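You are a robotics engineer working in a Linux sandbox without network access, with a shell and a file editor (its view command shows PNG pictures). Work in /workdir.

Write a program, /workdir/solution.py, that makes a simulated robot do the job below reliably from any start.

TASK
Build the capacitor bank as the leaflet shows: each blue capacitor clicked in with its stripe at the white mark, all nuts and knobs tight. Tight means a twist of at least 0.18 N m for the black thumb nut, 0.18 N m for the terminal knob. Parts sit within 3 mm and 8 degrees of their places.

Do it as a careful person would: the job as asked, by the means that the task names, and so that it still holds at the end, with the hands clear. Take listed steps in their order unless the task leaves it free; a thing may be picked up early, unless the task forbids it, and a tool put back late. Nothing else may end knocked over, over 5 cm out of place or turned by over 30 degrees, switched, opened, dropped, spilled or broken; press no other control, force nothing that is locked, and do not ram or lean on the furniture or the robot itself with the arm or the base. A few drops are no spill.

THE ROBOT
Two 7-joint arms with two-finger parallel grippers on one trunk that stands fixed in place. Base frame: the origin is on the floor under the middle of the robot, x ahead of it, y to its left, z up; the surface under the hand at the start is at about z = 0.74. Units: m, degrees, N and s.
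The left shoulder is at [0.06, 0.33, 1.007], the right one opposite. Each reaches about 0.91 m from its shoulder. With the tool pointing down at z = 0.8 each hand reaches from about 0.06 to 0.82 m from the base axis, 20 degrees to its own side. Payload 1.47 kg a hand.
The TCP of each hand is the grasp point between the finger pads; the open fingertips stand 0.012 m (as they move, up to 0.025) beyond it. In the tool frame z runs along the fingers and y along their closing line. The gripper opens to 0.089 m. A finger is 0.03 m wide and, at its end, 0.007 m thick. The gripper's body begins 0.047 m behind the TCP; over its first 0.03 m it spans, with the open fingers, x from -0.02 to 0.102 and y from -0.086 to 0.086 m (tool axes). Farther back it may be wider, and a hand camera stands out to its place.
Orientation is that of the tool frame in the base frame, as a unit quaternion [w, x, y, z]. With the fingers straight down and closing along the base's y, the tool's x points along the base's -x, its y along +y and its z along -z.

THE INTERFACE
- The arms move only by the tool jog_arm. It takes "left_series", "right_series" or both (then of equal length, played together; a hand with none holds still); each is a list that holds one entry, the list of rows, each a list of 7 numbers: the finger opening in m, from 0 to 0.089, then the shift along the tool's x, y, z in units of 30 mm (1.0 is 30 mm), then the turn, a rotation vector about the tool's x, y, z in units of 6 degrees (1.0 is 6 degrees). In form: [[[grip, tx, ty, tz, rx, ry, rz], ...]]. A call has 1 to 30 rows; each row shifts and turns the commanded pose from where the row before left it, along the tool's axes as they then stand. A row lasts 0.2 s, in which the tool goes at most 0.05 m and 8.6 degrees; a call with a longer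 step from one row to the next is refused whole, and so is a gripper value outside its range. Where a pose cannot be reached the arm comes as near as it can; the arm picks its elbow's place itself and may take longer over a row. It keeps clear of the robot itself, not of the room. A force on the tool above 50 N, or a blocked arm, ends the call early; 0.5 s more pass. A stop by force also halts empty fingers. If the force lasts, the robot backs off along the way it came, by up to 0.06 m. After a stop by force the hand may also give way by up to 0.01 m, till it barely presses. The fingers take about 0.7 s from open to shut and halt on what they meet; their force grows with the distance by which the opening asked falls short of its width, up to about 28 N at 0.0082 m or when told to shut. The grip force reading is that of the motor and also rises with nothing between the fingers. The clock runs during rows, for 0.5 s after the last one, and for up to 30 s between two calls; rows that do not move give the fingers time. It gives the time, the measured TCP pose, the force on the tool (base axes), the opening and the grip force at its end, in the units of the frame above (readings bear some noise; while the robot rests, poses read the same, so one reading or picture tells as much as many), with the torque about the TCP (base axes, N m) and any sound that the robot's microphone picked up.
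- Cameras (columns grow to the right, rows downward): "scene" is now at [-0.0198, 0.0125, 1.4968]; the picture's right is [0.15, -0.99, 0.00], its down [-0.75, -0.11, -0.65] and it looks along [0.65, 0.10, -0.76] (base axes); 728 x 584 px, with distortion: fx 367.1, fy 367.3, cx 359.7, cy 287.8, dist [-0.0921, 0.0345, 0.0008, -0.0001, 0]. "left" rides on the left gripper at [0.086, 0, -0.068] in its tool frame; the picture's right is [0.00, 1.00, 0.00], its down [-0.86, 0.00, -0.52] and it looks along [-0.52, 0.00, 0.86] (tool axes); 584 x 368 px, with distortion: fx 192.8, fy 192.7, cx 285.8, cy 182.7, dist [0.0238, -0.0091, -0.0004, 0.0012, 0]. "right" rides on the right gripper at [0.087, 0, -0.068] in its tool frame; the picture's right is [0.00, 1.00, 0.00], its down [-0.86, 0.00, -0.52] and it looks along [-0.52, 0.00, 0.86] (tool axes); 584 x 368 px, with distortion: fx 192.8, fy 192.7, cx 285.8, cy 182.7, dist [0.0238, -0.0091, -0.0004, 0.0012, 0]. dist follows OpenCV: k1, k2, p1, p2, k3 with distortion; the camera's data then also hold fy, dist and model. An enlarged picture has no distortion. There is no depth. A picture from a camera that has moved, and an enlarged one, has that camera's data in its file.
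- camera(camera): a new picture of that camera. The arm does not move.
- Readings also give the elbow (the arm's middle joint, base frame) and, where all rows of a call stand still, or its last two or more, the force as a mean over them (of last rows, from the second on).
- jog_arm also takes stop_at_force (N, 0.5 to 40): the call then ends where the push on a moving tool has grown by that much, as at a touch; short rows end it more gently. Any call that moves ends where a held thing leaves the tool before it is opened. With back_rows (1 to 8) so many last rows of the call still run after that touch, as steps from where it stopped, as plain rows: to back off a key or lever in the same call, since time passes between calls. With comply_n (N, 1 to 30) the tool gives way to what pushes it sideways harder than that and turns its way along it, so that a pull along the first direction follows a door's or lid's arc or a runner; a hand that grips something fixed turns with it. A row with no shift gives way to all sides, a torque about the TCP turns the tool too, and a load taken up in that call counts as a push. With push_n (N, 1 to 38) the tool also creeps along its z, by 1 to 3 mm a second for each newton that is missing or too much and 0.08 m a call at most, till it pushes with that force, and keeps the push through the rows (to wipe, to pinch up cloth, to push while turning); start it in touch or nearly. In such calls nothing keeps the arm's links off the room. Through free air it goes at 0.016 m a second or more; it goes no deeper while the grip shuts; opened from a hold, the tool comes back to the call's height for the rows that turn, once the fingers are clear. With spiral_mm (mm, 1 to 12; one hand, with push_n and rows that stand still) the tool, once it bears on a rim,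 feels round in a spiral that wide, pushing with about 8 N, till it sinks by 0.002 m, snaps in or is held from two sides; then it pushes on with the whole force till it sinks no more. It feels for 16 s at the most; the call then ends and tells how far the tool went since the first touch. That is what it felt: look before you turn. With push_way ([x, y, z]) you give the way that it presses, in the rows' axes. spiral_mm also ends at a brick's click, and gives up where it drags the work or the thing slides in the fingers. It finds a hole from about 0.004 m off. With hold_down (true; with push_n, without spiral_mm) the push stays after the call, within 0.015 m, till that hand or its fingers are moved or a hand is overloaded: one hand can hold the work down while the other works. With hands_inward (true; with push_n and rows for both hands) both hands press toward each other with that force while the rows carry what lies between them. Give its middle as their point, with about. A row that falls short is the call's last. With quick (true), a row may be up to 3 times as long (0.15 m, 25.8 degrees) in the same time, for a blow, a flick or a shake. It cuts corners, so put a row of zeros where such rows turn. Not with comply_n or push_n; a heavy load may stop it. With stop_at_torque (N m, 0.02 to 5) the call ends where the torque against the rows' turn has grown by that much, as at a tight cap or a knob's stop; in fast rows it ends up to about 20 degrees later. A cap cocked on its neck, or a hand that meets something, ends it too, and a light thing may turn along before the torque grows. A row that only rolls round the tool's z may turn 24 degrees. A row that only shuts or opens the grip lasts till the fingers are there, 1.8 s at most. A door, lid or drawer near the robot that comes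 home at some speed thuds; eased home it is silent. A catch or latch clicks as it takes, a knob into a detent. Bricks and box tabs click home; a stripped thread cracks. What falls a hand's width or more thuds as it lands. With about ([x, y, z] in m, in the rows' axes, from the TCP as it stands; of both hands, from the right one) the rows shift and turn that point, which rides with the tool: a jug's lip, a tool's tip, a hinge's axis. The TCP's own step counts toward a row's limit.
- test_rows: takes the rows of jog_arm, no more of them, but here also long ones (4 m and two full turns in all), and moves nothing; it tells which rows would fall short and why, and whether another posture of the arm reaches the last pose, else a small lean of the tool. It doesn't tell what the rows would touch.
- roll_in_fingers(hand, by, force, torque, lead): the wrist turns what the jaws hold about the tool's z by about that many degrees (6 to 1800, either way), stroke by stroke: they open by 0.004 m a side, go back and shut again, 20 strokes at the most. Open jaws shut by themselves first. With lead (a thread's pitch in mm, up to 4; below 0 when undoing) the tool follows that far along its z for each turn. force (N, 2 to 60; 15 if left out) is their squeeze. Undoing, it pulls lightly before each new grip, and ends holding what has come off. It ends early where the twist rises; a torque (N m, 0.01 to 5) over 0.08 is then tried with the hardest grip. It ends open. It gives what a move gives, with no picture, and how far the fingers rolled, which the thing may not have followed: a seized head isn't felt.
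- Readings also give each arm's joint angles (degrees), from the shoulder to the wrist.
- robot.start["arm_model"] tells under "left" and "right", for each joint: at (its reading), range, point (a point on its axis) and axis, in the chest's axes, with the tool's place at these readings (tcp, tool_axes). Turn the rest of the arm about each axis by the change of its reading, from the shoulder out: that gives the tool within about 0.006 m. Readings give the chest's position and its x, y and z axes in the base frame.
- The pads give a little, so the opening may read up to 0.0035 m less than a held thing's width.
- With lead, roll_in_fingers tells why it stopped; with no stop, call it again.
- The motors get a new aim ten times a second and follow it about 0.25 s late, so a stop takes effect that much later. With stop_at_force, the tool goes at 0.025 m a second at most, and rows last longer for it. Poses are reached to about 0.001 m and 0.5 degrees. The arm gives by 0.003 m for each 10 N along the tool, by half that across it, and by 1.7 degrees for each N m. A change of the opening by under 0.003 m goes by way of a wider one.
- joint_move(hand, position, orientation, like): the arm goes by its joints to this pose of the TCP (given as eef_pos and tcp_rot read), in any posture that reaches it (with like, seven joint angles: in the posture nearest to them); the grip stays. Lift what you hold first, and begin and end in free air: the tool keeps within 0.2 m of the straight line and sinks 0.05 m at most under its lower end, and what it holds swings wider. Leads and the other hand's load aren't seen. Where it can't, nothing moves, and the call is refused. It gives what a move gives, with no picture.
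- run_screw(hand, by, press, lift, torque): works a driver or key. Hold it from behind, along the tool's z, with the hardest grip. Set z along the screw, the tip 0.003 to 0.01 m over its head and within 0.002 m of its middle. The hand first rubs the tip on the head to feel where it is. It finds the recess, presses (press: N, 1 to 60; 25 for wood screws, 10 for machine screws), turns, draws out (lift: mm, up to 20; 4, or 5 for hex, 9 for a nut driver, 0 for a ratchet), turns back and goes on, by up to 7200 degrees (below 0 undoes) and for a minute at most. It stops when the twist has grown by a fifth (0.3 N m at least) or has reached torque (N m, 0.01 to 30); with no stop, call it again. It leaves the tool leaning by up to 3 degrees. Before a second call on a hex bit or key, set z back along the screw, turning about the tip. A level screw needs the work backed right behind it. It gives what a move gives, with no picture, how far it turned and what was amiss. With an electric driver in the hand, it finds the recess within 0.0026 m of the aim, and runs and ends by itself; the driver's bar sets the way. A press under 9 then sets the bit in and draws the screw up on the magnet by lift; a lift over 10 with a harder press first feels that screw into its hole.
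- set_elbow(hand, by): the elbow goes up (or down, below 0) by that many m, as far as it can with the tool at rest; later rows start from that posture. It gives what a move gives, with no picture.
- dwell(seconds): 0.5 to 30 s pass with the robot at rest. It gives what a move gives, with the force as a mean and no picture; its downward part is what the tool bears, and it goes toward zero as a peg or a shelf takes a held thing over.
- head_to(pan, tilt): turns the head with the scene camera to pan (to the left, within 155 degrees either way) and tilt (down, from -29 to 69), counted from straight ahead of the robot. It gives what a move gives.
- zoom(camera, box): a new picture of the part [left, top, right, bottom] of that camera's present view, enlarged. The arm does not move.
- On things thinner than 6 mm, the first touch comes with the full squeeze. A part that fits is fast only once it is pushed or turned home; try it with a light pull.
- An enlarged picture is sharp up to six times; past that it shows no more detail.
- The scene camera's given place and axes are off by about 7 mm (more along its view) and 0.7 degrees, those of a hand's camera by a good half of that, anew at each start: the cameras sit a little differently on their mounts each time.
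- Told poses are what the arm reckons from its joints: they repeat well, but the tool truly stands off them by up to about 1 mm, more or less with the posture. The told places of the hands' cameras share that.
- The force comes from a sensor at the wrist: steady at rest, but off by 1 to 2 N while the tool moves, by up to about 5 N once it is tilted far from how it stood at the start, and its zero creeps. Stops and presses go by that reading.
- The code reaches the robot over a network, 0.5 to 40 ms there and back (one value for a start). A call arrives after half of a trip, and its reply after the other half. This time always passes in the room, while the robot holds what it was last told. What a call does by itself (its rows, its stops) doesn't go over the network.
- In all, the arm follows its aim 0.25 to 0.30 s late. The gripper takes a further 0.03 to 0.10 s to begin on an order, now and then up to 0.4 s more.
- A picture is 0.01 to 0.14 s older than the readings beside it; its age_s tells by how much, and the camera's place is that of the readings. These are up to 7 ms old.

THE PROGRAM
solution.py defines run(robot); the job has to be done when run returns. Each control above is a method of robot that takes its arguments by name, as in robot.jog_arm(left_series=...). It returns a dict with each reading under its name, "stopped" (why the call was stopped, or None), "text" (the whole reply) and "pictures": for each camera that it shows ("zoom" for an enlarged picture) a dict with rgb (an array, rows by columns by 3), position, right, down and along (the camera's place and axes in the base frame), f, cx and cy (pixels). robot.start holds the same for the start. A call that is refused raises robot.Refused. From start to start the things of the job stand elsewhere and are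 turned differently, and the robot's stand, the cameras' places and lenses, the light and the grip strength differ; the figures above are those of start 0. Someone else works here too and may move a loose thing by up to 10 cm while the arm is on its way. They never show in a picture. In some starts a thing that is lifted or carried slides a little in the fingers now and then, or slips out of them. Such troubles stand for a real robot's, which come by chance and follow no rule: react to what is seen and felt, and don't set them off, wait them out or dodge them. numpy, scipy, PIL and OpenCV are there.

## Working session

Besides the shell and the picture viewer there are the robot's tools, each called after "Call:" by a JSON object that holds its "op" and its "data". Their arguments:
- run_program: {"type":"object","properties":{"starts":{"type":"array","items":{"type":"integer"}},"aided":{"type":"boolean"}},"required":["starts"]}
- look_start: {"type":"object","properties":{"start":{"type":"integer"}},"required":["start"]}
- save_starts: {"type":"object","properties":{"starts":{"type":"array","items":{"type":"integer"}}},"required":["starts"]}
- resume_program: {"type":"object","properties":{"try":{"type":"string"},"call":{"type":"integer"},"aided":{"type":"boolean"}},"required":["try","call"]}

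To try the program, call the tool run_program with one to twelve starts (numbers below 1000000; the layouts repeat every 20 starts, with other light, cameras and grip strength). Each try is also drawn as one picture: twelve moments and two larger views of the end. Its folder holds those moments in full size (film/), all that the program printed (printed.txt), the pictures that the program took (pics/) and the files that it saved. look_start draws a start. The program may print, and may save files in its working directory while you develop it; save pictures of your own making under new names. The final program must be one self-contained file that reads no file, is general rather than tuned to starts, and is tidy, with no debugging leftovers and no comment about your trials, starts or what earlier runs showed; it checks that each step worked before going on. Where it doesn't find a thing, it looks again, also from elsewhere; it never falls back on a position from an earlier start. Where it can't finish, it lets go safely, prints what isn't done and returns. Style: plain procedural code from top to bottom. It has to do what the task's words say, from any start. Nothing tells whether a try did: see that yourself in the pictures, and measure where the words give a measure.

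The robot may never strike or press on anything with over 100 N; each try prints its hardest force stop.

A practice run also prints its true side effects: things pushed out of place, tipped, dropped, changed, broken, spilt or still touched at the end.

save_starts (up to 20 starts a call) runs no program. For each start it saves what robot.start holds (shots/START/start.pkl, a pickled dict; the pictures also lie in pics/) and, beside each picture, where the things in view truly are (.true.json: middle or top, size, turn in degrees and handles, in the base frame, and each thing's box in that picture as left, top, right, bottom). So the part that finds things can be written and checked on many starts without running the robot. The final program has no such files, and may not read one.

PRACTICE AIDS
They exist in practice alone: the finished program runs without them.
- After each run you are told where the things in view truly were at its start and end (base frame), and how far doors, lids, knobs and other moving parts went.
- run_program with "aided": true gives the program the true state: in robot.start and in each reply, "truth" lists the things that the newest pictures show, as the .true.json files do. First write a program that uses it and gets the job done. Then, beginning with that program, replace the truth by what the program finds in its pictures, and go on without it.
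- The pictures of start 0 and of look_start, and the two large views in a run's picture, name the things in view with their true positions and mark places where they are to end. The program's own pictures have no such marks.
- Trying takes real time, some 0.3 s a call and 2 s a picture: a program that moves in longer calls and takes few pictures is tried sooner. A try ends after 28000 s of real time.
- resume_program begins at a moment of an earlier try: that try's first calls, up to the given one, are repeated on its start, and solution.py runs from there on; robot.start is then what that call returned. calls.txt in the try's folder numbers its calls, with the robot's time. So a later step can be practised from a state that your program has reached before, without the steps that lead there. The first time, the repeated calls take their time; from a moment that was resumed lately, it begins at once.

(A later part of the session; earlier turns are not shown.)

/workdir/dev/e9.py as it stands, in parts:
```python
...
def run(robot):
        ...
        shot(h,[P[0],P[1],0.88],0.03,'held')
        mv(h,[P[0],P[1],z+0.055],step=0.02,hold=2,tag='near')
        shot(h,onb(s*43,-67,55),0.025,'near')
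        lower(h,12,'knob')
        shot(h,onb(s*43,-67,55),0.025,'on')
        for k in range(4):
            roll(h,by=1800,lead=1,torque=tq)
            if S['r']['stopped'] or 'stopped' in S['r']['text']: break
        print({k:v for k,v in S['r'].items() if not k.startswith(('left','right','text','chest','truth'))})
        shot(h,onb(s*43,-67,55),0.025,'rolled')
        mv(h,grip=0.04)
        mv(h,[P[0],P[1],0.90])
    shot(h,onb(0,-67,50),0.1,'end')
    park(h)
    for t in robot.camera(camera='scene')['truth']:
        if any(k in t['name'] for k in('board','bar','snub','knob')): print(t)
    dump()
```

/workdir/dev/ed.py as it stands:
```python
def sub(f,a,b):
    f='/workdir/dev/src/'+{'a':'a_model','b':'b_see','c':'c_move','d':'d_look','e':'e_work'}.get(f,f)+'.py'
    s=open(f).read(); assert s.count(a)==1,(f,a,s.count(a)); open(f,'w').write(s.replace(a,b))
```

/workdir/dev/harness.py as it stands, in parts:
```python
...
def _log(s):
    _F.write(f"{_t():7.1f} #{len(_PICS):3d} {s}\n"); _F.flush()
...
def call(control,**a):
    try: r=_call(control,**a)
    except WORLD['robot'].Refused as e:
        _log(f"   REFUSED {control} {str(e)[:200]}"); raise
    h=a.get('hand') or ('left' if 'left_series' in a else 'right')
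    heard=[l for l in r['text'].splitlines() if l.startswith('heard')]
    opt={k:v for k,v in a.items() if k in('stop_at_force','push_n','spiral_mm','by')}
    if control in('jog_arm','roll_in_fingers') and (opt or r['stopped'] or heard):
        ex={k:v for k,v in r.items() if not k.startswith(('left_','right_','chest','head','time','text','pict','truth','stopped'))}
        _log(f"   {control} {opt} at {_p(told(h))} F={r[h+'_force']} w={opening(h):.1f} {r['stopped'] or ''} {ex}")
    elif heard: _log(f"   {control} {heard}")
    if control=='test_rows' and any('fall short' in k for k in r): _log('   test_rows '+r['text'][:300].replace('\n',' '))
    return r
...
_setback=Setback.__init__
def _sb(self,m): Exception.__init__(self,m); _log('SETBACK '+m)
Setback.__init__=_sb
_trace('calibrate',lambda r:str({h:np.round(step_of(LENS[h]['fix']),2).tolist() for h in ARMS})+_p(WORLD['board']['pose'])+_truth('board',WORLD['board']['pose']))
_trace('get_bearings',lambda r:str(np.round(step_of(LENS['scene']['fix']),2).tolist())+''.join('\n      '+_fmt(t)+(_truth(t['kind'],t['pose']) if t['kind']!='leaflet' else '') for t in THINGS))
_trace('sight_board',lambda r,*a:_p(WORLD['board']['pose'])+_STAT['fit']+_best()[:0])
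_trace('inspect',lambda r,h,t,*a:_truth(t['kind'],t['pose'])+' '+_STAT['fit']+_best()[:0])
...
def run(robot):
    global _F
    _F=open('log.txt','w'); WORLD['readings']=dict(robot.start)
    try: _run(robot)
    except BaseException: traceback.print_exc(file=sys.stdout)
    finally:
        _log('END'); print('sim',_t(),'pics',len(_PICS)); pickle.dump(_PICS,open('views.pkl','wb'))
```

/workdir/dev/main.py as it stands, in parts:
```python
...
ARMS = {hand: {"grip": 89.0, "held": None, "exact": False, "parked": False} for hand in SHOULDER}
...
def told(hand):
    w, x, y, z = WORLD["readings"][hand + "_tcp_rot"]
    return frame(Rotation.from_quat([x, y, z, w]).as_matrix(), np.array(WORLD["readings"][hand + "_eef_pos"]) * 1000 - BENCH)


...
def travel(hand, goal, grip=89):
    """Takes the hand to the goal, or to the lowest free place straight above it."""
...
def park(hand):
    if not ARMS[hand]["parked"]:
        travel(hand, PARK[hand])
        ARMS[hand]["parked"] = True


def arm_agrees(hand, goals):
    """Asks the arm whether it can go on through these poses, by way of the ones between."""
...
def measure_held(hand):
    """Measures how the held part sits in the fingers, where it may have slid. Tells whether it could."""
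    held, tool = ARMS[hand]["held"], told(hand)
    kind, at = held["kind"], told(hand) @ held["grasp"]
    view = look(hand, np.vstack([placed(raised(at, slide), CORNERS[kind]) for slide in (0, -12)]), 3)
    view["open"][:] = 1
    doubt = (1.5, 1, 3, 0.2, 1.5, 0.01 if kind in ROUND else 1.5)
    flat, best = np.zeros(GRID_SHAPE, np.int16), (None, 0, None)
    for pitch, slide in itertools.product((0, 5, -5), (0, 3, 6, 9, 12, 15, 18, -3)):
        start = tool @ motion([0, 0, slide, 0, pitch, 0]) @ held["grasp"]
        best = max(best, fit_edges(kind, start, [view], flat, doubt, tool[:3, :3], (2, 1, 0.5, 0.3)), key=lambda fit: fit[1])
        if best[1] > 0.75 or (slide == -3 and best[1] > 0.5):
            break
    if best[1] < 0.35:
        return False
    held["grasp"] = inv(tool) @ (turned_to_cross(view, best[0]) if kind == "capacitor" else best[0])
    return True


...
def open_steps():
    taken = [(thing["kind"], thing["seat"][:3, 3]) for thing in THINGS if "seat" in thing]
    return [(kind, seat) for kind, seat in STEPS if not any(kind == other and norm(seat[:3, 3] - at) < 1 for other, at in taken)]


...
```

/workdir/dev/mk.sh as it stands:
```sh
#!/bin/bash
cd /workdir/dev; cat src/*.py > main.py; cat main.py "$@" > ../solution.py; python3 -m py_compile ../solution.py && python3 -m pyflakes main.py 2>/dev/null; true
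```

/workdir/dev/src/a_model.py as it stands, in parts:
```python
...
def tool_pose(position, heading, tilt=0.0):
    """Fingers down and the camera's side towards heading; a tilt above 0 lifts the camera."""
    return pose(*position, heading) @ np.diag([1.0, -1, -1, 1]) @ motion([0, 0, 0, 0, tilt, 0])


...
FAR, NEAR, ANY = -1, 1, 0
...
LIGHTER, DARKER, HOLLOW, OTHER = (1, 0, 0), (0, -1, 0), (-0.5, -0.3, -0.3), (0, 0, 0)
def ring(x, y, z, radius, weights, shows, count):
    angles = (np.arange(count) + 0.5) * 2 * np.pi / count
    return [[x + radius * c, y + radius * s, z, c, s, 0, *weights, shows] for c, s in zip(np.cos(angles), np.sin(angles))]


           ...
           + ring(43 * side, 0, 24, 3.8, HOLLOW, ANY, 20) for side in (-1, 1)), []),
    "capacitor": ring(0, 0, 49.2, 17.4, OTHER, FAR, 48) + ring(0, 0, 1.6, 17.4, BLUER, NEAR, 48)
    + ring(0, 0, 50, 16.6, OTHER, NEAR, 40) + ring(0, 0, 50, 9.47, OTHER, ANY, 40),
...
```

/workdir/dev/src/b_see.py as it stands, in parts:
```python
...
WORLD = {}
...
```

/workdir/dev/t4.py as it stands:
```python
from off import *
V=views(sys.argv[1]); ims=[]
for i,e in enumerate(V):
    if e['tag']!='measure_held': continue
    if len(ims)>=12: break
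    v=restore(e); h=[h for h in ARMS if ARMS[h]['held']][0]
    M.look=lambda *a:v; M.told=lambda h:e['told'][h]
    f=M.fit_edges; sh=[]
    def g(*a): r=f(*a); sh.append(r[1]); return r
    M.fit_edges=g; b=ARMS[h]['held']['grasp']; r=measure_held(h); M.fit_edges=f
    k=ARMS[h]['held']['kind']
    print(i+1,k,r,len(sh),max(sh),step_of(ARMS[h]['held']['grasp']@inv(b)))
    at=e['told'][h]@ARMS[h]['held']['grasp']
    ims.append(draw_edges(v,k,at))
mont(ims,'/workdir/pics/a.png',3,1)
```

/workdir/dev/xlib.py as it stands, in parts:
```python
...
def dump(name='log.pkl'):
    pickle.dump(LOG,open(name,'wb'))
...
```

View /workdir/pics/a.png

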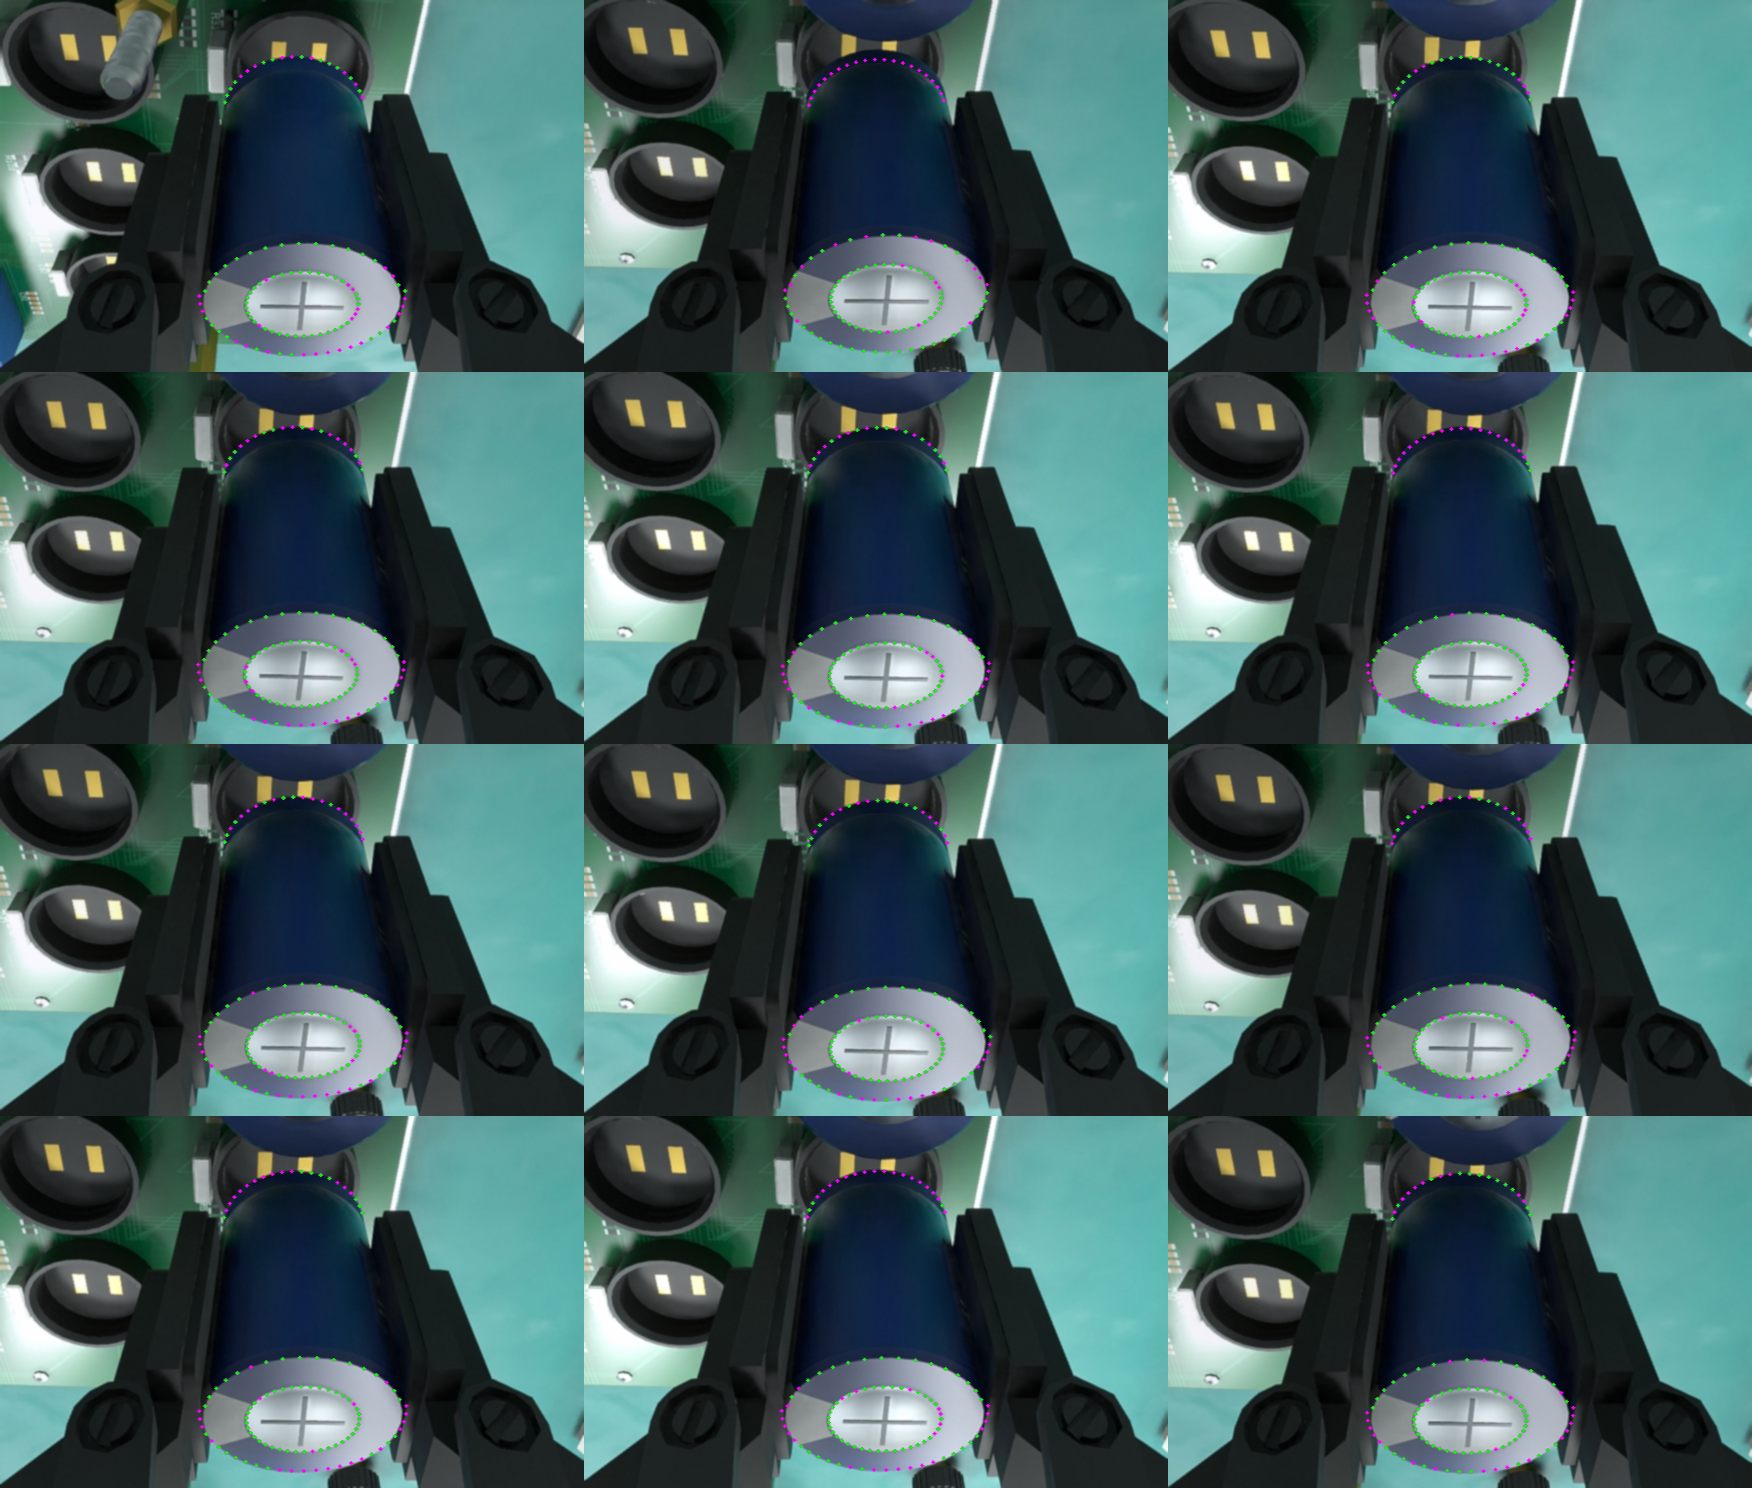

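```bash
cd /workdir/dev; python3 - <<'E'
from ed import sub
sub('a','ring(0, 0, 49.2, 17.4, OTHER, FAR, 48)','ring(0, 0, 49.6, 17.1, OTHER, FAR, 48)')
sub('d','(2, 1, 0.5, 0.3))','(2, 1, 0.6, 0.6))')
s=open('harness.py').read()
s=s.replace("def _sb(self,m): Exception.__init__(self,m); _log('SETBACK '+m)","""def _sb(self,m):
    Exception.__init__(self,m); _log('SETBACK '+m)
    k=len(open_steps()); _STAT['sb',k]=_STAT.get(('sb',k),0)+1
    if _STAT['sb',k]>_LIMIT: raise KeyboardInterrupt
_LIMIT=4""")
s=s.replace("if not k.startswith(('left_','right_',","if not k.startswith(('left','right',")
s=s.replace("{r['stopped'] or ''} {ex}","{(r['stopped'] or '').replace('the force on the tool changed by as much as was asked','touch')[:90].split('; the comm')[0]} {ex}")
s=s.replace("except BaseException: traceback","except KeyboardInterrupt: print('given up')\n    except BaseException: traceback")
open('harness.py','w').write(s)
E
python3 t4.py 018; ./mk.sh harness.py
```

```text
13 capacitor True 1 0.8857142857142857 [ 0.26  0.3  -0.52  0.05  0.03 -1.  ]
19 capacitor True 1 0.7523809523809524 [ 0.86  0.21 -0.01  0.04 -0.58 -1.  ]
22 capacitor True 1 0.8476190476190476 [ 0.38  0.26 -1.07  0.02  0.18 -0.  ]
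25 capacitor True 1 0.7904761904761904 [ 0.49  0.16 -0.23  0.01 -0.    0.  ]
28 capacitor True 1 0.780952380952381 [ 0.11  0.3  -0.58  0.05 -0.01 -0.  ]
31 capacitor True 1 0.7619047619047619 [ 1.01  0.27 -0.46  0.06 -0.02 -0.  ]
34 capacitor True 1 0.7523809523809524 [ 0.7   0.35  0.1   0.07 -0.15  0.  ]
37 capacitor True 1 0.7714285714285715 [ 0.44  0.38 -0.55  0.05 -0.07  0.  ]
40 capacitor True 1 0.7904761904761904 [ 0.33  0.34 -0.36  0.09  0.04 -1.  ]
43 capacitor True 1 0.780952380952381 [ 0.91  0.5  -0.68  0.08  0.04 -1.  ]
46 capacitor True 1 0.7619047619047619 [ 1.    0.17 -0.69 -0.02 -0.   -1.  ]
49 capacitor True 1 0.7619047619047619 [ 0.23  0.36 -0.18  0.04 -0.04 -1.  ]
```

Call:
{"op": "run_program", "data": {"starts": [1], "aided": true}}

```text
start 1: the program ran to its end; ended at 261 s after 186 calls; force stops 0; side effects: cb can2 is still touched; picture: runs/019_start1/film.png
truly, at the start (base frame, m): link board middle [0.533, -0.055, 0.781], turned -96.0 degrees; hold-down strap middle [0.351, -0.132, 0.745], turned -94.0 degrees; sleeved bus bar middle [0.39, 0.205, 0.757], turned -166.0 degrees; sleeved bus bar middle [0.347, -0.358, 0.757], turned 115.0 degrees; snubber capacitor middle [0.505, -0.305, 0.757], turned -73.0 degrees; link capacitor middle [0.557, 0.109, 0.765], turned -71.0 degrees; link capacitor middle [0.582, 0.245, 0.765], turned 176.0 degrees; link capacitor middle [0.732, 0.344, 0.765], turned 60.0 degrees; link capacitor middle [0.364, 0.14, 0.765], turned -5.0 degrees; link capacitor middle [0.488, 0.186, 0.765], turned 137.0 degrees; link capacitor middle [0.415, 0.347, 0.765], turned 154.0 degrees; black thumb nut middle [0.613, -0.26, 0.748], turned -163.0 degrees; terminal knob middle [0.772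, -0.317, 0.751], turned -161.0 degrees; black thumb nut middle [0.669, -0.372, 0.748], turned 48.0 degrees; terminal knob middle [0.439, -0.345, 0.751], turned -69.0 degrees; leaflet middle [0.824, -0.033, 0.873], turned -92.0 degrees
truly, at the end (base frame, m): link board middle [0.533, -0.054, 0.781], turned -96.0 degrees; hold-down strap middle [0.351, -0.132, 0.745], turned -94.0 degrees; sleeved bus bar middle [0.39, 0.205, 0.757], turned -166.0 degrees; sleeved bus bar middle [0.347, -0.358, 0.757], turned 115.0 degrees; snubber capacitor middle [0.505, -0.305, 0.757], turned -73.0 degrees; link capacitor middle [0.596, -0.009, 0.779], turned -97.0 degrees; link capacitor middle [0.534, -0.002, 0.779], turned -97.0 degrees; link capacitor middle [0.508, -0.091, 0.844], turned -96.0 degrees; link capacitor middle [0.584, -0.112, 0.779], turned -96.0 degrees; link capacitor middle [0.59, -0.061, 0.779], turned -96.0 degrees; link capacitor middle [0.528, -0.054, 0.779], turned -97.0 degrees; black thumb nut middle [0.613, -0.26, 0.748], turned -163.0 degrees; terminal knob middle [0.772, -0.317, 0.751], turned -161.0 degrees; black thumb nut middle [0.669, -0.372, 0.748], turned 48.0 degrees; terminal knob middle [0.439, -0.345, 0.751], turned -69.0 degrees; leaflet middle [0.824, -0.033, 0.873], turned -92.0 degrees
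Setback: the left hand did not get through: None
Setback: the left hand did not get through: None
Setback: the left hand did not get through: None
Setback: the left hand did not get through: None
given up
sim 261.4 pics 50
```

```bash
cd /workdir; cut -c1-220 runs/019_start1/log.txt | grep -v "^      " | grep -v "work_on  ->"; tail -12 runs/019_start1/calls.txt | cut -c1-600
```

```text
   56.4 #  9 calibrate  -> None {'left': [1.85, 1.11, 3.24, -0.29, 0.06, 0.1], 'right': [-4.04, -0.31, 4.31, 0.23, -0.05, 0.18]}(532.5,-54.8,0.0|-96.5,0.0) TRUTH d=[-0.5, 0.2, 0.2] dyaw=-0.5 tilt=0 [2.7]
   64.1 # 10 discover strap(350.1,-134.4,0.0|-93.2,0.0) snubber(505.8,-307.2,0.0|-72.1,0.0) capacitor(416.2,347.0,0.0|131.6,0.0) capacitor(732.4,343.5,0.0|57.8,0.0)
   64.1 # 10 get_bearings  -> None [-4.26, -6.85, 8.2, 0.6, 0.22, -0.2]
   64.1 # 10 board_goal 2 -> (532.5,-54.8,0.0|-96.5,0.0)  [0.1]
   64.1 # 10 > work_on capacitor (-52.0,58.0,14.0|0.0,0.0)
   72.9 # 11 sight_board view False -> True (531.8,-54.1,0.0|-96.5,0.0)share 0.59 doubt [0.17, 0.45, 0.36, 0.09, 0.1, 0.15] [0.0]
   72.9 # 12 inspect right capacitor(556.9,108.7,0.0|-71.7,0.0) 104.34 -> True  TRUTH d=[-0.2, -0.3, 0.1] dyaw=-0.7 tilt=0 share 0.55 doubt [0.07, 0.08, 0.01, 0.01, 0.01, 0.01] [0.4]
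   78.2 # 12    jog_arm {'stop_at_force': 5} at (556.5,108.4,37.0|108.5,180.0) F=[-0.1, 0.1, 0.1] w=48.6  {}
   79.4 # 12 take right capacitor(556.9,108.7,0.0|-71.7,0.0) (0.0,0.0,36.3|180.0,180.0) 35 14 -> None w=34.7 [0.0]
   81.8 # 13 measure_held right -> True [0.9, 0.0, 36.6, -0.6, -0.0, 179.1]best 0.84 TRUTH d=[-0.3, 0.7, 0.7] dyaw=0.6 tilt=0 [0.0]
   81.8 # 14 sight_board view -> True (532.1,-54.0,0.0|-96.5,0.0)share 0.54 doubt [0.25, 0.26, 0.27, 0.09, 0.1, 0.18] [0.0]
   84.3 # 14    home_in off [-0.2, 0.34] miss [0.7, -0.46, -0.33]
   85.6 # 14    jog_arm {'stop_at_force': 14} at (595.5,-9.5,50.9|82.8,179.6) F=[-4.2, -3.9, 10.3] w=34.7  {'heard': 'snap'}
   85.6 # 14 put_in right (-52.0,58.0,14.0|0.0,0.0) -> None under 14.3 [0.1]
   89.3 # 15 sight_board view -> True (531.9,-54.0,0.0|-96.4,0.0)share 0.57 doubt [0.18, 0.23, 0.32, 0.09, 0.1, 0.12] [0.0]
   89.3 # 16 measure_seated right capacitor(595.5,-8.7,14.3|-96.3,0.1) (-52.0,58.0,14.0|0.0,0.0) -> [-0.05, 0.12, 0.02, -0.19, 0.5, 0.0] best 0.63 [0.1]
   89.3 # 16 > work_on capacitor (0.0,58.0,14.0|0.0,0.0)
   94.3 # 17 sight_board view False -> False (531.9,-54.0,0.0|-96.4,0.0)share 0.50 doubt [1.4, 0.57, 0.66, 0.1, 0.1, 0.84] [0.0]
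   94.3 # 18 inspect right capacitor(487.3,187.0,0.0|136.5,0.0) -54.48 -> True  TRUTH d=[-0.7, 1.1, 0.1] dyaw=-0.5 tilt=0 share 0.55 doubt [0.07, 0.07, 0.01, 0.01, 0.01, 0.01] [0.5]
  100.4 # 18    jog_arm {'stop_at_force': 5} at (486.8,186.6,37.2|-43.5,179.9) F=[0.2, 0.2, 0.1] w=48.6  {}
  102.4 # 18 take right capacitor(487.3,187.0,0.0|136.5,0.0) (0.0,0.0,36.3|180.0,180.0) 35 14 -> None w=34.7 [0.0]
  106.9 # 19 measure_held right -> True [1.7, 0.1, 37.0, 0.2, -0.1, -179.8]best 0.84 TRUTH d=[-0.1, -0.0, 0.0] dyaw=-0.4 tilt=0 [0.0]
  106.9 # 20 sight_board view -> True (531.9,-54.1,0.0|-96.5,0.0)share 0.62 doubt [0.14, 0.08, 0.17, 0.08, 0.09, 0.07] [0.0]
  107.9 # 20    home_in off [0.0, 0.0] miss [-0.11, 0.03, -0.36]
  109.2 # 20    jog_arm {'stop_at_force': 14} at (589.6,-62.2,51.2|84.0,179.7) F=[-5.1, -3.5, 11.1] w=34.7  {'heard': 'snap'}
  109.2 # 20 put_in right (0.0,58.0,14.0|0.0,0.0) -> None under 14.2 [0.1]
  114.8 # 21 sight_board view -> True (532.2,-54.0,0.0|-96.4,0.0)share 0.61 doubt [0.14, 0.1, 0.23, 0.09, 0.09, 0.08] [0.0]
  114.8 # 22 measure_seated right capacitor(589.6,-60.4,14.2|-96.2,0.2) (0.0,58.0,14.0|0.0,0.0) -> [-0.06, 0.12, -0.17, -0.19, 0.47, 0.0] best 0.62 [0.1]
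  114.8 # 22 > work_on capacitor (52.0,58.0,14.0|0.0,0.0)
  117.6 # 23 sight_board view False -> True (531.0,-54.2,0.0|-96.4,0.0)share 0.66 doubt [0.68, 0.54, 0.46, 0.1, 0.09, 0.24] [0.0]
  117.6 # 24 inspect right capacitor(364.3,141.1,0.0|-4.2,0.0) 163.98 -> True  TRUTH d=[0.3, 1.0, 0.1] dyaw=0.8 tilt=0 share 0.53 doubt [0.06, 0.07, 0.01, 0.01, 0.01, 0.01] [0.4]
  122.2 # 24    jog_arm {'stop_at_force': 5} at (362.9,139.7,35.8|176.0,179.8) F=[0.4, 0.1, 0.1] w=48.6  {}
  123.8 # 24 take right capacitor(364.3,141.1,0.0|-4.2,0.0) (0.0,0.0,36.3|180.0,180.0) 35 14 -> None w=34.7 [0.0]
  127.5 # 25 measure_held right -> True [-0.0, -0.2, 35.4, 0.5, -0.0, -178.9]best 0.75 TRUTH d=[0.6, -0.0, 0.4] dyaw=-0.3 tilt=0 [0.0]
  127.5 # 26 sight_board view -> True (532.1,-54.0,0.0|-96.4,0.0)share 0.61 doubt [0.13, 0.07, 0.21, 0.09, 0.09, 0.08] [0.0]
  129.1 # 26    home_in off [-0.41, -0.59] miss [-0.11, 0.81, -0.17]
  130.4 # 26    jog_arm {'stop_at_force': 14} at (583.8,-112.1,49.9|84.8,179.5) F=[-2.7, -0.7, 10.2] w=34.7  {'heard': 'snap'}
  130.4 # 26 put_in right (52.0,58.0,14.0|0.0,0.0) -> None under 14.5 [0.1]
  134.1 # 27 sight_board view -> True (531.9,-54.3,0.0|-96.5,0.0)share 0.62 doubt [0.15, 0.11, 0.27, 0.09, 0.09, 0.1] [0.0]
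  134.1 # 28 measure_seated right capacitor(584.2,-112.2,14.5|-96.3,0.3) (52.0,58.0,14.0|0.0,0.0) -> [-0.09, 0.16, -0.08, -0.26, 0.36, 0.0] best 0.61 [0.1]
  134.1 # 28 > work_on capacitor (-52.0,-4.0,14.0|0.0,0.0)
  143.9 # 29 sight_board view False -> True (533.2,-55.7,0.0|-96.3,0.0)share 0.69 doubt [0.38, 0.64, 0.46, 0.09, 0.1, 0.17] [0.0]
  143.9 # 30 inspect left capacitor(582.4,243.3,0.0|175.6,0.0) -4.48 -> True  TRUTH d=[0.4, -1.7, 0.1] dyaw=-0.4 tilt=0 share 0.58 doubt [0.07, 0.07, 0.01, 0.01, 0.01, 0.01] [0.5]
  149.2 # 30    jog_arm {'stop_at_force': 5} at (581.9,242.4,37.1|-4.6,179.8) F=[-0.1, 0.0, 0.1] w=48.6  {}
  150.7 # 30 take left capacitor(582.4,243.3,0.0|175.6,0.0) (0.0,0.0,36.3|180.0,180.0) 35 14 -> None w=34.7 [0.0]
  154.6 # 31 measure_held left -> True [-0.6, -0.3, 37.1, -0.6, -0.1, 178.9]best 0.83 TRUTH d=[0.3, -1.6, 0.3] dyaw=0.4 tilt=0 [0.0]
  154.6 # 32 sight_board view -> True (532.2,-56.0,0.0|-96.6,0.0)share 0.77 doubt [0.24, 0.21, 0.27, 0.1, 0.1, 0.18] [0.0]
  156.2 # 32    home_in off [1.11, 0.23] miss [0.01, 0.33, -1.53]
  157.6 # 32    jog_arm {'stop_at_force': 14} at (533.9,-3.2,50.9|82.1,179.6) F=[-2.5, 2.4, 8.0] w=34.7  {'heard': 'snap'}
  157.6 # 32 put_in left (-52.0,-4.0,14.0|0.0,0.0) -> None under 13.8 [0.1]
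  161.1 # 33 sight_board view -> True (532.4,-55.9,0.0|-96.4,0.0)share 0.73 doubt [0.14, 0.2, 0.28, 0.09, 0.1, 0.09] [0.0]
  161.1 # 34 measure_seated left capacitor(534.1,-3.9,13.8|-96.8,0.1) (-52.0,-4.0,14.0|0.0,0.0) -> [-0.04, -0.08, 0.16, 0.09, 0.41, -1.0] best 0.63 [0.1]
  161.1 # 34 > work_on capacitor (0.0,-4.0,14.0|0.0,0.0)
  164.8 # 35 sight_board view False -> False (532.4,-55.9,0.0|-96.4,0.0)share 0.00 doubt [3.0, 3.0, 0.7, 0.1, 0.1, 1.5] [0.0]
  164.8 # 36 inspect left capacitor(415.4,345.6,0.0|154.2,0.0) -33.15 -> True  TRUTH d=[0.4, -1.4, 0.1] dyaw=0.2 tilt=0 share 0.62 doubt [0.06, 0.07, 0.01, 0.01, 0.01, 0.01] [0.3]
  169.2 # 36    jog_arm {'stop_at_force': 5} at (415.7,345.4,37.4|-26.1,180.0) F=[0.5, 0.0, -0.1] w=48.6  {}
  170.1 # 36 take left capacitor(415.4,345.6,0.0|154.2,0.0) (0.0,0.0,36.3|180.0,180.0) 35 14 -> None w=34.7 [0.0]
  174.4 # 37 measure_held left -> True [-1.3, -0.3, 36.7, -0.5, 0.2, 179.9]best 0.81 TRUTH d=[-0.4, -1.5, -0.1] dyaw=0.2 tilt=0 [0.0]
  174.4 # 38 sight_board view -> True (532.3,-56.1,0.0|-96.4,0.0)share 0.71 doubt [0.13, 0.08, 0.19, 0.09, 0.09, 0.07] [0.0]
  176.0 # 38    home_in off [1.71, 0.76] miss [-0.49, -0.84, -0.89]
  177.4 # 38    jog_arm {'stop_at_force': 14} at (528.4,-54.5,50.8|83.0,179.8) F=[-2.7, 3.5, 8.5] w=34.7  {'heard': 'snap'}
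  177.4 # 38 put_in left (0.0,-4.0,14.0|0.0,0.0) -> None under 14.1 [0.1]
  181.0 # 39 sight_board view -> True (532.3,-56.0,0.0|-96.4,0.0)share 0.71 doubt [0.11, 0.11, 0.21, 0.09, 0.09, 0.07] [0.0]
  181.0 # 40 measure_seated left capacitor(528.6,-55.7,14.1|-96.8,0.2) (0.0,-4.0,14.0|0.0,0.0) -> [-0.05, 0.08, -0.37, 0.02, 0.39, 0.0] best 0.73 [0.1]
  181.0 # 40 > work_on capacitor (52.0,-4.0,14.0|0.0,0.0)
  184.2 # 41 sight_board view False -> False (532.3,-56.0,0.0|-96.4,0.0)share 0.75 doubt [0.87, 1.33, 0.58, 0.1, 0.1, 0.45] [0.0]
  184.2 # 42 inspect left capacitor(732.8,343.0,-0.0|60.0,0.0) 57.51 -> True  TRUTH d=[0.8, -1.0, 0.0] dyaw=-0.0 tilt=0 share 0.63 doubt [0.07, 0.07, 0.01, 0.01, 0.01, 0.01] [0.4]
  188.6 # 42    jog_arm {'stop_at_force': 5} at (733.2,341.9,37.2|59.9,179.7) F=[0.0, 0.1, 0.0] w=48.6  {}
  190.1 # 42 take left capacitor(732.8,343.0,-0.0|60.0,0.0) (0.0,0.0,36.3|0.0,180.0) 35 14 -> None w=34.7 [0.0]
  195.4 # 42 SETBACK the left hand did not get through: None
  195.4 # 42 > set_down left (375.0,75.0,37.3|-60.0,179.6)
  199.9 # 42    jog_arm {'stop_at_force': 2.5} at (375.1,74.6,37.6|-60.2,179.6) F=[0.2, 0.2, 0.4] w=34.7 stopped in row 1 (left hand): touch {}
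  202.6 # 42 set_down  -> None  [0.0]
  202.6 # 42 > work_on capacitor (52.0,-4.0,14.0|0.0,0.0)
  203.8 # 43 sight_board view False -> True (532.7,-55.4,0.0|-96.2,0.0)share 0.84 doubt [0.74, 0.44, 0.67, 0.1, 0.1, 0.46] [0.0]
  203.8 # 44 inspect left capacitor(375.4,73.2,0.0|-60.9,0.0) -60.12 -> True  TRUTH d=[-0.6, -0.8, 0.1] dyaw=0.1 tilt=0 share 0.59 doubt [0.07, 0.06, 0.01, 0.01, 0.01, 0.01] [0.4]
  208.2 # 44    jog_arm {'stop_at_force': 5} at (374.8,73.6,36.6|-61.1,179.7) F=[0.2, 0.4, 0.1] w=48.6  {}
  209.7 # 44 take left capacitor(375.4,73.2,0.0|-60.9,0.0) (0.0,0.0,36.3|0.0,180.0) 35 14 -> None w=34.7 [0.0]
  212.2 # 44 SETBACK the left hand did not get through: None
  212.2 # 44 > set_down left (375.0,75.0,36.9|-80.0,179.7)
  216.4 # 44    jog_arm {'stop_at_force': 2.5} at (374.9,75.3,36.7|-79.9,179.8) F=[0.1, 0.3, 0.1] w=34.7 stopped in row 1 (left hand): touch {}
  219.1 # 44 set_down  -> None  [0.0]
  219.1 # 44 > work_on capacitor (52.0,-4.0,14.0|0.0,0.0)
  220.3 # 45 sight_board view False -> True (533.0,-55.4,0.0|-96.2,0.0)share 0.84 doubt [0.5, 0.23, 0.54, 0.1, 0.1, 0.25] [0.0]
  220.3 # 46 inspect left capacitor(374.9,74.6,0.0|-79.5,0.0) -79.76 -> True  TRUTH d=[-0.2, -1.4, 0.1] dyaw=0.5 tilt=0 share 0.56 doubt [0.07, 0.06, 0.01, 0.01, 0.01, 0.01] [0.3]
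  224.7 # 46    jog_arm {'stop_at_force': 5} at (374.2,74.9,36.3|-79.4,179.8) F=[-0.1, 0.1, 0.2] w=48.6  {}
  225.6 # 46 take left capacitor(374.9,74.6,0.0|-79.5,0.0) (0.0,0.0,36.3|0.0,180.0) 35 14 -> None w=34.7 [0.0]
  228.2 # 46 SETBACK the left hand did not get through: None
  228.2 # 46 > set_down left (375.0,75.0,36.5|-80.0,179.7)
  232.6 # 46    jog_arm {'stop_at_force': 2.5} at (374.8,75.5,36.4|-79.8,179.8) F=[0.4, 0.1, 0.2] w=34.7 stopped in row 1 (left hand): touch {}
  235.3 # 46 set_down  -> None  [0.0]
  235.3 # 46 > work_on capacitor (52.0,-4.0,14.0|0.0,0.0)
  236.5 # 47 sight_board view False -> True (532.8,-55.5,0.0|-96.2,0.0)share 0.86 doubt [0.49, 0.25, 0.51, 0.1, 0.1, 0.27] [0.0]
  236.5 # 48 inspect left capacitor(374.5,74.8,0.0|-80.3,0.0) -79.81 -> True  TRUTH d=[-0.6, -1.2, 0.1] dyaw=-0.3 tilt=0 share 0.58 doubt [0.07, 0.06, 0.01, 0.01, 0.01, 0.01] [0.3]
  240.9 # 48    jog_arm {'stop_at_force': 5} at (374.6,74.7,36.0|-80.3,179.8) F=[-0.1, 0.2, -0.2] w=48.6  {}
  242.4 # 48 take left capacitor(374.5,74.8,0.0|-80.3,0.0) (0.0,0.0,36.3|0.0,180.0) 35 14 -> None w=34.7 [0.0]
  244.9 # 48 SETBACK the left hand did not get through: None
  244.9 # 48 > set_down left (350.0,50.0,36.9|-100.0,179.7)
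  249.4 # 48    jog_arm {'stop_at_force': 2.5} at (350.4,50.1,36.8|-100.1,179.8) F=[0.4, 0.0, 0.0] w=34.7 stopped in row 1 (left hand): touch {}
  252.1 # 48 set_down  -> None  [0.0]
  252.1 # 48 > work_on capacitor (52.0,-4.0,14.0|0.0,0.0)
  253.3 # 49 sight_board view False -> True (532.9,-55.5,0.0|-96.3,0.0)share 0.77 doubt [0.41, 0.14, 0.36, 0.1, 0.09, 0.18] [0.0]
  253.3 # 50 inspect left capacitor(350.2,50.4,0.0|-100.0,0.0) 259.87 -> True  TRUTH d=[0.1, -1.6, 0.1] dyaw=0.0 tilt=0 share 0.57 doubt [0.07, 0.06, 0.01, 0.01, 0.01, 0.01] [0.3]
  257.7 # 50    jog_arm {'stop_at_force': 5} at (349.7,50.5,36.6|-100.1,179.8) F=[0.2, 0.2, -0.4] w=48.6  {}
  259.2 # 50 take left capacitor(350.2,50.4,0.0|-100.0,0.0) (0.0,0.0,36.3|0.0,180.0) 35 14 -> None w=34.7 [0.0]
  261.4 # 50 SETBACK the left hand did not get through: None
  261.4 # 50 END
175 249.4 s jog_arm
176 250.3 s jog_arm
177 251.3 s jog_arm
178 252.1 s joint_move
179 253.3 s jog_arm
180 253.3 s zoom
181 253.4 s zoom
182 254.6 s jog_arm
183 255.4 s jog_arm
184 257.7 s jog_arm
185 259.2 s jog_arm
186 261.4 s jog_arm
```

```bash
cd /workdir/dev; cat > x1.py <<'E'

def run(robot):
    WORLD.update(robot=robot, readings=dict(robot.start), heard=[], searched=False)
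    for hand, arm in ARMS.items(): arm["aim"] = told(hand)
    print([(j['range']) for j in robot.start['arm_model']['left']['joints']] if 'joints' in robot.start['arm_model']['left'] else robot.start['arm_model']['left'])
    park('right')
    travel('left',tool_pose((375,75,130),-80))
    print(WORLD['readings']['left_joint angles'])
    print(arm_agrees('left',[tool_pose((522,-107,116),-96)]),WORLD['readings']['text'][:900])
    try: travel('left',tool_pose((522,-107,116),-96))
    except Setback as e: print(e)
    print(WORLD['readings']['text'][:1500])
    pickle.dump(robot.start['arm_model'],open('arm.pkl','wb'))
import pickle
E
./mk.sh x1.py
```

```text
(no output)
```

Call:
{"op": "run_program", "data": {"starts": [1], "aided": true}}

```text
start 1: the program ran to its end; ended at 14 s after 7 calls; force stops 0; side effects: none; picture: runs/020_start1/film.png
truly, at the start (base frame, m): link board middle [0.533, -0.055, 0.781], turned -96.0 degrees; hold-down strap middle [0.351, -0.132, 0.745], turned -94.0 degrees; sleeved bus bar middle [0.39, 0.205, 0.757], turned -166.0 degrees; sleeved bus bar middle [0.347, -0.358, 0.757], turned 115.0 degrees; snubber capacitor middle [0.505, -0.305, 0.757], turned -73.0 degrees; link capacitor middle [0.557, 0.109, 0.765], turned -71.0 degrees; link capacitor middle [0.582, 0.245, 0.765], turned 176.0 degrees; link capacitor middle [0.732, 0.344, 0.765], turned 60.0 degrees; link capacitor middle [0.364, 0.14, 0.765], turned -5.0 degrees; link capacitor middle [0.488, 0.186, 0.765], turned 137.0 degrees; link capacitor middle [0.415, 0.347, 0.765], turned 154.0 degrees; black thumb nut middle [0.613, -0.26, 0.748], turned -163.0 degrees; terminal knob middle [0.772, -0.317, 0.751], turned -161.0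 degrees; black thumb nut middle [0.669, -0.372, 0.748], turned 48.0 degrees; terminal knob middle [0.439, -0.345, 0.751], turned -69.0 degrees; leaflet middle [0.824, -0.033, 0.873], turned -92.0 degrees
truly, at the end (base frame, m): link board middle [0.533, -0.055, 0.781], turned -96.0 degrees; hold-down strap middle [0.351, -0.132, 0.745], turned -94.0 degrees; sleeved bus bar middle [0.39, 0.205, 0.757], turned -166.0 degrees; sleeved bus bar middle [0.347, -0.358, 0.757], turned 115.0 degrees; snubber capacitor middle [0.505, -0.305, 0.757], turned -73.0 degrees; link capacitor middle [0.557, 0.109, 0.765], turned -71.0 degrees; link capacitor middle [0.582, 0.245, 0.765], turned 176.0 degrees; link capacitor middle [0.732, 0.344, 0.765], turned 60.0 degrees; link capacitor middle [0.364, 0.14, 0.765], turned -5.0 degrees; link capacitor middle [0.488, 0.186, 0.765], turned 137.0 degrees; link capacitor middle [0.415, 0.347, 0.765], turned 154.0 degrees; black thumb nut middle [0.613, -0.26, 0.748], turned -163.0 degrees; terminal knob middle [0.772, -0.317, 0.751], turned -161.0 degrees; black thumb nut middle [0.669, -0.372, 0.748], turned 48.0 degrees; terminal knob middle [0.439, -0.345, 0.751], turned -69.0 degrees; leaflet middle [0.824, -0.033, 0.873], turned -92.0 degrees
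{'at': [51.77, -7.85, -21.77, 115.59, -3.16, 71.61, -148.97], 'range': [[-175.0, 175.0], [-116.0, 118.0], [-175.0, 175.0], [-3.0, 181.0], [-175.0, 175.0], [-95.0, 178.0], [-175.0, 175.0]], 'point': [[0.06, 0.33, 0.0], [0.06, 0.33, 0.0], [0.0352, 0.3615, 0.2903], [0.0804, 0.3356, 0.2969], [0.3817, 0.1584, 0.263], [0.3817, 0.1584, 0.263], [0.447, 0.1191, 0.1662]], 'axis': [[0.0, 0.0, -1.0], [0.7855, 0.6189, 0.0], [0.0846, -0.1073, -0.9906], [0.5021, 0.8633, -0.0507], [-0.8128, 0.4911, 0.3135], [0.5176, 0.8556, 0.0016], [-0.0026, -0.0003, 1.0]], 'slides': [False, False, False, False, False, False, False], 'tcp': [0.4474, 0.1191, 0.0164], 'tool_axes': [[-1.0, 0.0025, -0.0026], [0.0025, 1.0, 0.0003], [0.0026, 0.0003, -1.0]]}
[49.3, -4.1, -10.2, 138.7, -1.1, 45.4, -40.0]
True every row is in reach
time_s: 14.3
left_eef_pos: [0.5222, -0.1071, 0.8559]
left_tcp_rot: [-0.002, -0.669, 0.743, 0.002]
left_force: [0.2, 0.2, 0.1]
left_torque: [-0.03, 0.0, -0.01]
left_gripper_width: 0.0889
left_gripper_force: 0.0
left_joint angles: [48.8, 39.0, -7.5, 80.5, 5.6, 61.1, -55.7]
left_elbow: [0.2131, 0.165, 1.202]
right_eef_pos: [0.1994, -0.7198, 1.0201]
right_tcp_rot: [0.001, 0.818, -0.575, 0.0]
right_force: [0.1, -0.2, 0.0]
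right_torque: [0.01, 0.01, -0.01]
right_gripper_width: 0.0889
right_gripper_force: 0.1
right_joint angles: [-11.8, -21.0, -50.9, 120.7, -17.0, 73.5, 14.4]
right_elbow: [-0.0209, -0.3551, 1.2921]
left joints allow a turn about the tool's z of: [130.0, -250.0]
chest position: [0.0, -0.0002, 1.007]
chest axes: [[1.0, -0.0001, 0.0], [0.0001, 1.0, 0.0], [0.0, 0.0, 1.0]]
head pan, tilt: [-4.2, 52.4]
```

```bash
cd /workdir/dev; cat > x1.py <<'E'

def run(robot):
    print(robot.start['text'])
    print(robot.set_elbow(hand='left',by=0.1)['text'][:700])
E
./mk.sh x1.py
```

```text
(no output)
```

Call:
{"op": "resume_program", "data": {"try": "019_start1", "call": 186}}

```text
start 1: the program ran to its end; ended at 262 s after 1 calls; force stops 0; side effects: cb can2 is still touched; picture: runs/021_start1/film.png
truly, at the start (base frame, m): link board middle [0.533, -0.055, 0.781], turned -96.0 degrees; hold-down strap middle [0.351, -0.132, 0.745], turned -94.0 degrees; sleeved bus bar middle [0.39, 0.205, 0.757], turned -166.0 degrees; sleeved bus bar middle [0.347, -0.358, 0.757], turned 115.0 degrees; snubber capacitor middle [0.505, -0.305, 0.757], turned -73.0 degrees; link capacitor middle [0.557, 0.109, 0.765], turned -71.0 degrees; link capacitor middle [0.582, 0.245, 0.765], turned 176.0 degrees; link capacitor middle [0.732, 0.344, 0.765], turned 60.0 degrees; link capacitor middle [0.364, 0.14, 0.765], turned -5.0 degrees; link capacitor middle [0.488, 0.186, 0.765], turned 137.0 degrees; link capacitor middle [0.415, 0.347, 0.765], turned 154.0 degrees; black thumb nut middle [0.613, -0.26, 0.748], turned -163.0 degrees; terminal knob middle [0.772, -0.317, 0.751], turned -161.0 degrees; black thumb nut middle [0.669, -0.372, 0.748],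 turned 48.0 degrees; terminal knob middle [0.439, -0.345, 0.751], turned -69.0 degrees; leaflet middle [0.824, -0.033, 0.873], turned -92.0 degrees
truly, at the end (base frame, m): link board middle [0.533, -0.054, 0.781], turned -96.0 degrees; hold-down strap middle [0.351, -0.132, 0.745], turned -94.0 degrees; sleeved bus bar middle [0.39, 0.205, 0.757], turned -166.0 degrees; sleeved bus bar middle [0.347, -0.358, 0.757], turned 115.0 degrees; snubber capacitor middle [0.505, -0.305, 0.757], turned -73.0 degrees; link capacitor middle [0.596, -0.009, 0.779], turned -97.0 degrees; link capacitor middle [0.534, -0.002, 0.779], turned -97.0 degrees; link capacitor middle [0.509, -0.09, 0.844], turned -96.0 degrees; link capacitor middle [0.584, -0.112, 0.779], turned -96.0 degrees; link capacitor middle [0.59, -0.061, 0.779], turned -96.0 degrees; link capacitor middle [0.528, -0.054, 0.779], turned -97.0 degrees; black thumb nut middle [0.613, -0.26, 0.748], turned -163.0 degrees; terminal knob middle [0.772, -0.317, 0.751], turned -161.0 degrees; black thumb nut middle [0.669, -0.372, 0.748], turned 48.0 degrees; terminal knob middle [0.439, -0.345, 0.751], turned -69.0 degrees; leaflet middle [0.824, -0.033, 0.873], turned -92.0 degrees
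time_s: 261.4
left_eef_pos: [0.5081, -0.0923, 0.8559]
left_tcp_rot: [0.002, -0.664, 0.748, -0.001]
left_force: [-0.4, 0.2, -1.1]
left_torque: [-0.04, -0.04, 0.02]
left_gripper_width: 0.0347
left_gripper_force: 27.5
left_joint angles: [175.3, -77.4, -89.1, 82.8, -77.9, 92.5, -18.3]
left_elbow: [0.3488, 0.3009, 1.0719]
left hand out of reach, approached as far as the arm can: row 8 (row 8: joint 1 at its end (1 is at the shoulder); short by 0.021 m and 0.0 degrees)
right_eef_pos: [0.2001, -0.7203, 1.0204]
right_tcp_rot: [-0.002, 0.82, -0.572, 0.0]
right_force: [0.3, -0.1, -0.1]
right_torque: [0.02, 0.04, 0.01]
right_gripper_width: 0.0886
right_gripper_force: 0.0
right_joint angles: [-67.4, -12.1, -2.7, 120.9, -0.4, 71.3, -0.1]
right_elbow: [0.0541, -0.321, 1.3039]
left joints allow a turn about the tool's z of: [150.0, -190.0]
chest position: [0.0, -0.0003, 1.007]
chest axes: [[1.0, -0.0001, 0.0], [0.0001, 1.0, 0.0], [0.0, 0.0, 1.0]]
head pan, tilt: [0.0, 52.0]
time_s: 262.3
left_eef_pos: [0.5088, -0.0915, 0.856]
left_tcp_rot: [0.002, -0.665, 0.747, -0.001]
left_force: [0.4, 0.2, -1.1]
left_torque: [-0.03, 0.06, 0.0]
left_gripper_width: 0.0347
left_gripper_force: 27.7
left_joint angles: [175.2, -73.6, -93.1, 83.0, -73.7, 89.0, -19.0]
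left_elbow: [0.345, 0.3008, 1.0869]
left hand out of reach, approached as far as the arm can: row 1
right_eef_pos: [0.2002, -0.7201, 1.0204]
right_tcp_rot: [-0.002, 0.82, -0.572, 0.0]
right_force: [0.4, 0.1, 0.1]
right_torque: [-0.01, 0.06, 0.01]
right_gripper_width: 0.0886
right_gripper_force: 0.2
right_joint angles: [-67.3, -12.1, -2.7, 120.9, -0.4, 71.3, -0.1]
right_elbow: [0.0541, -0.321, 1.3039]
chest position: [0
```

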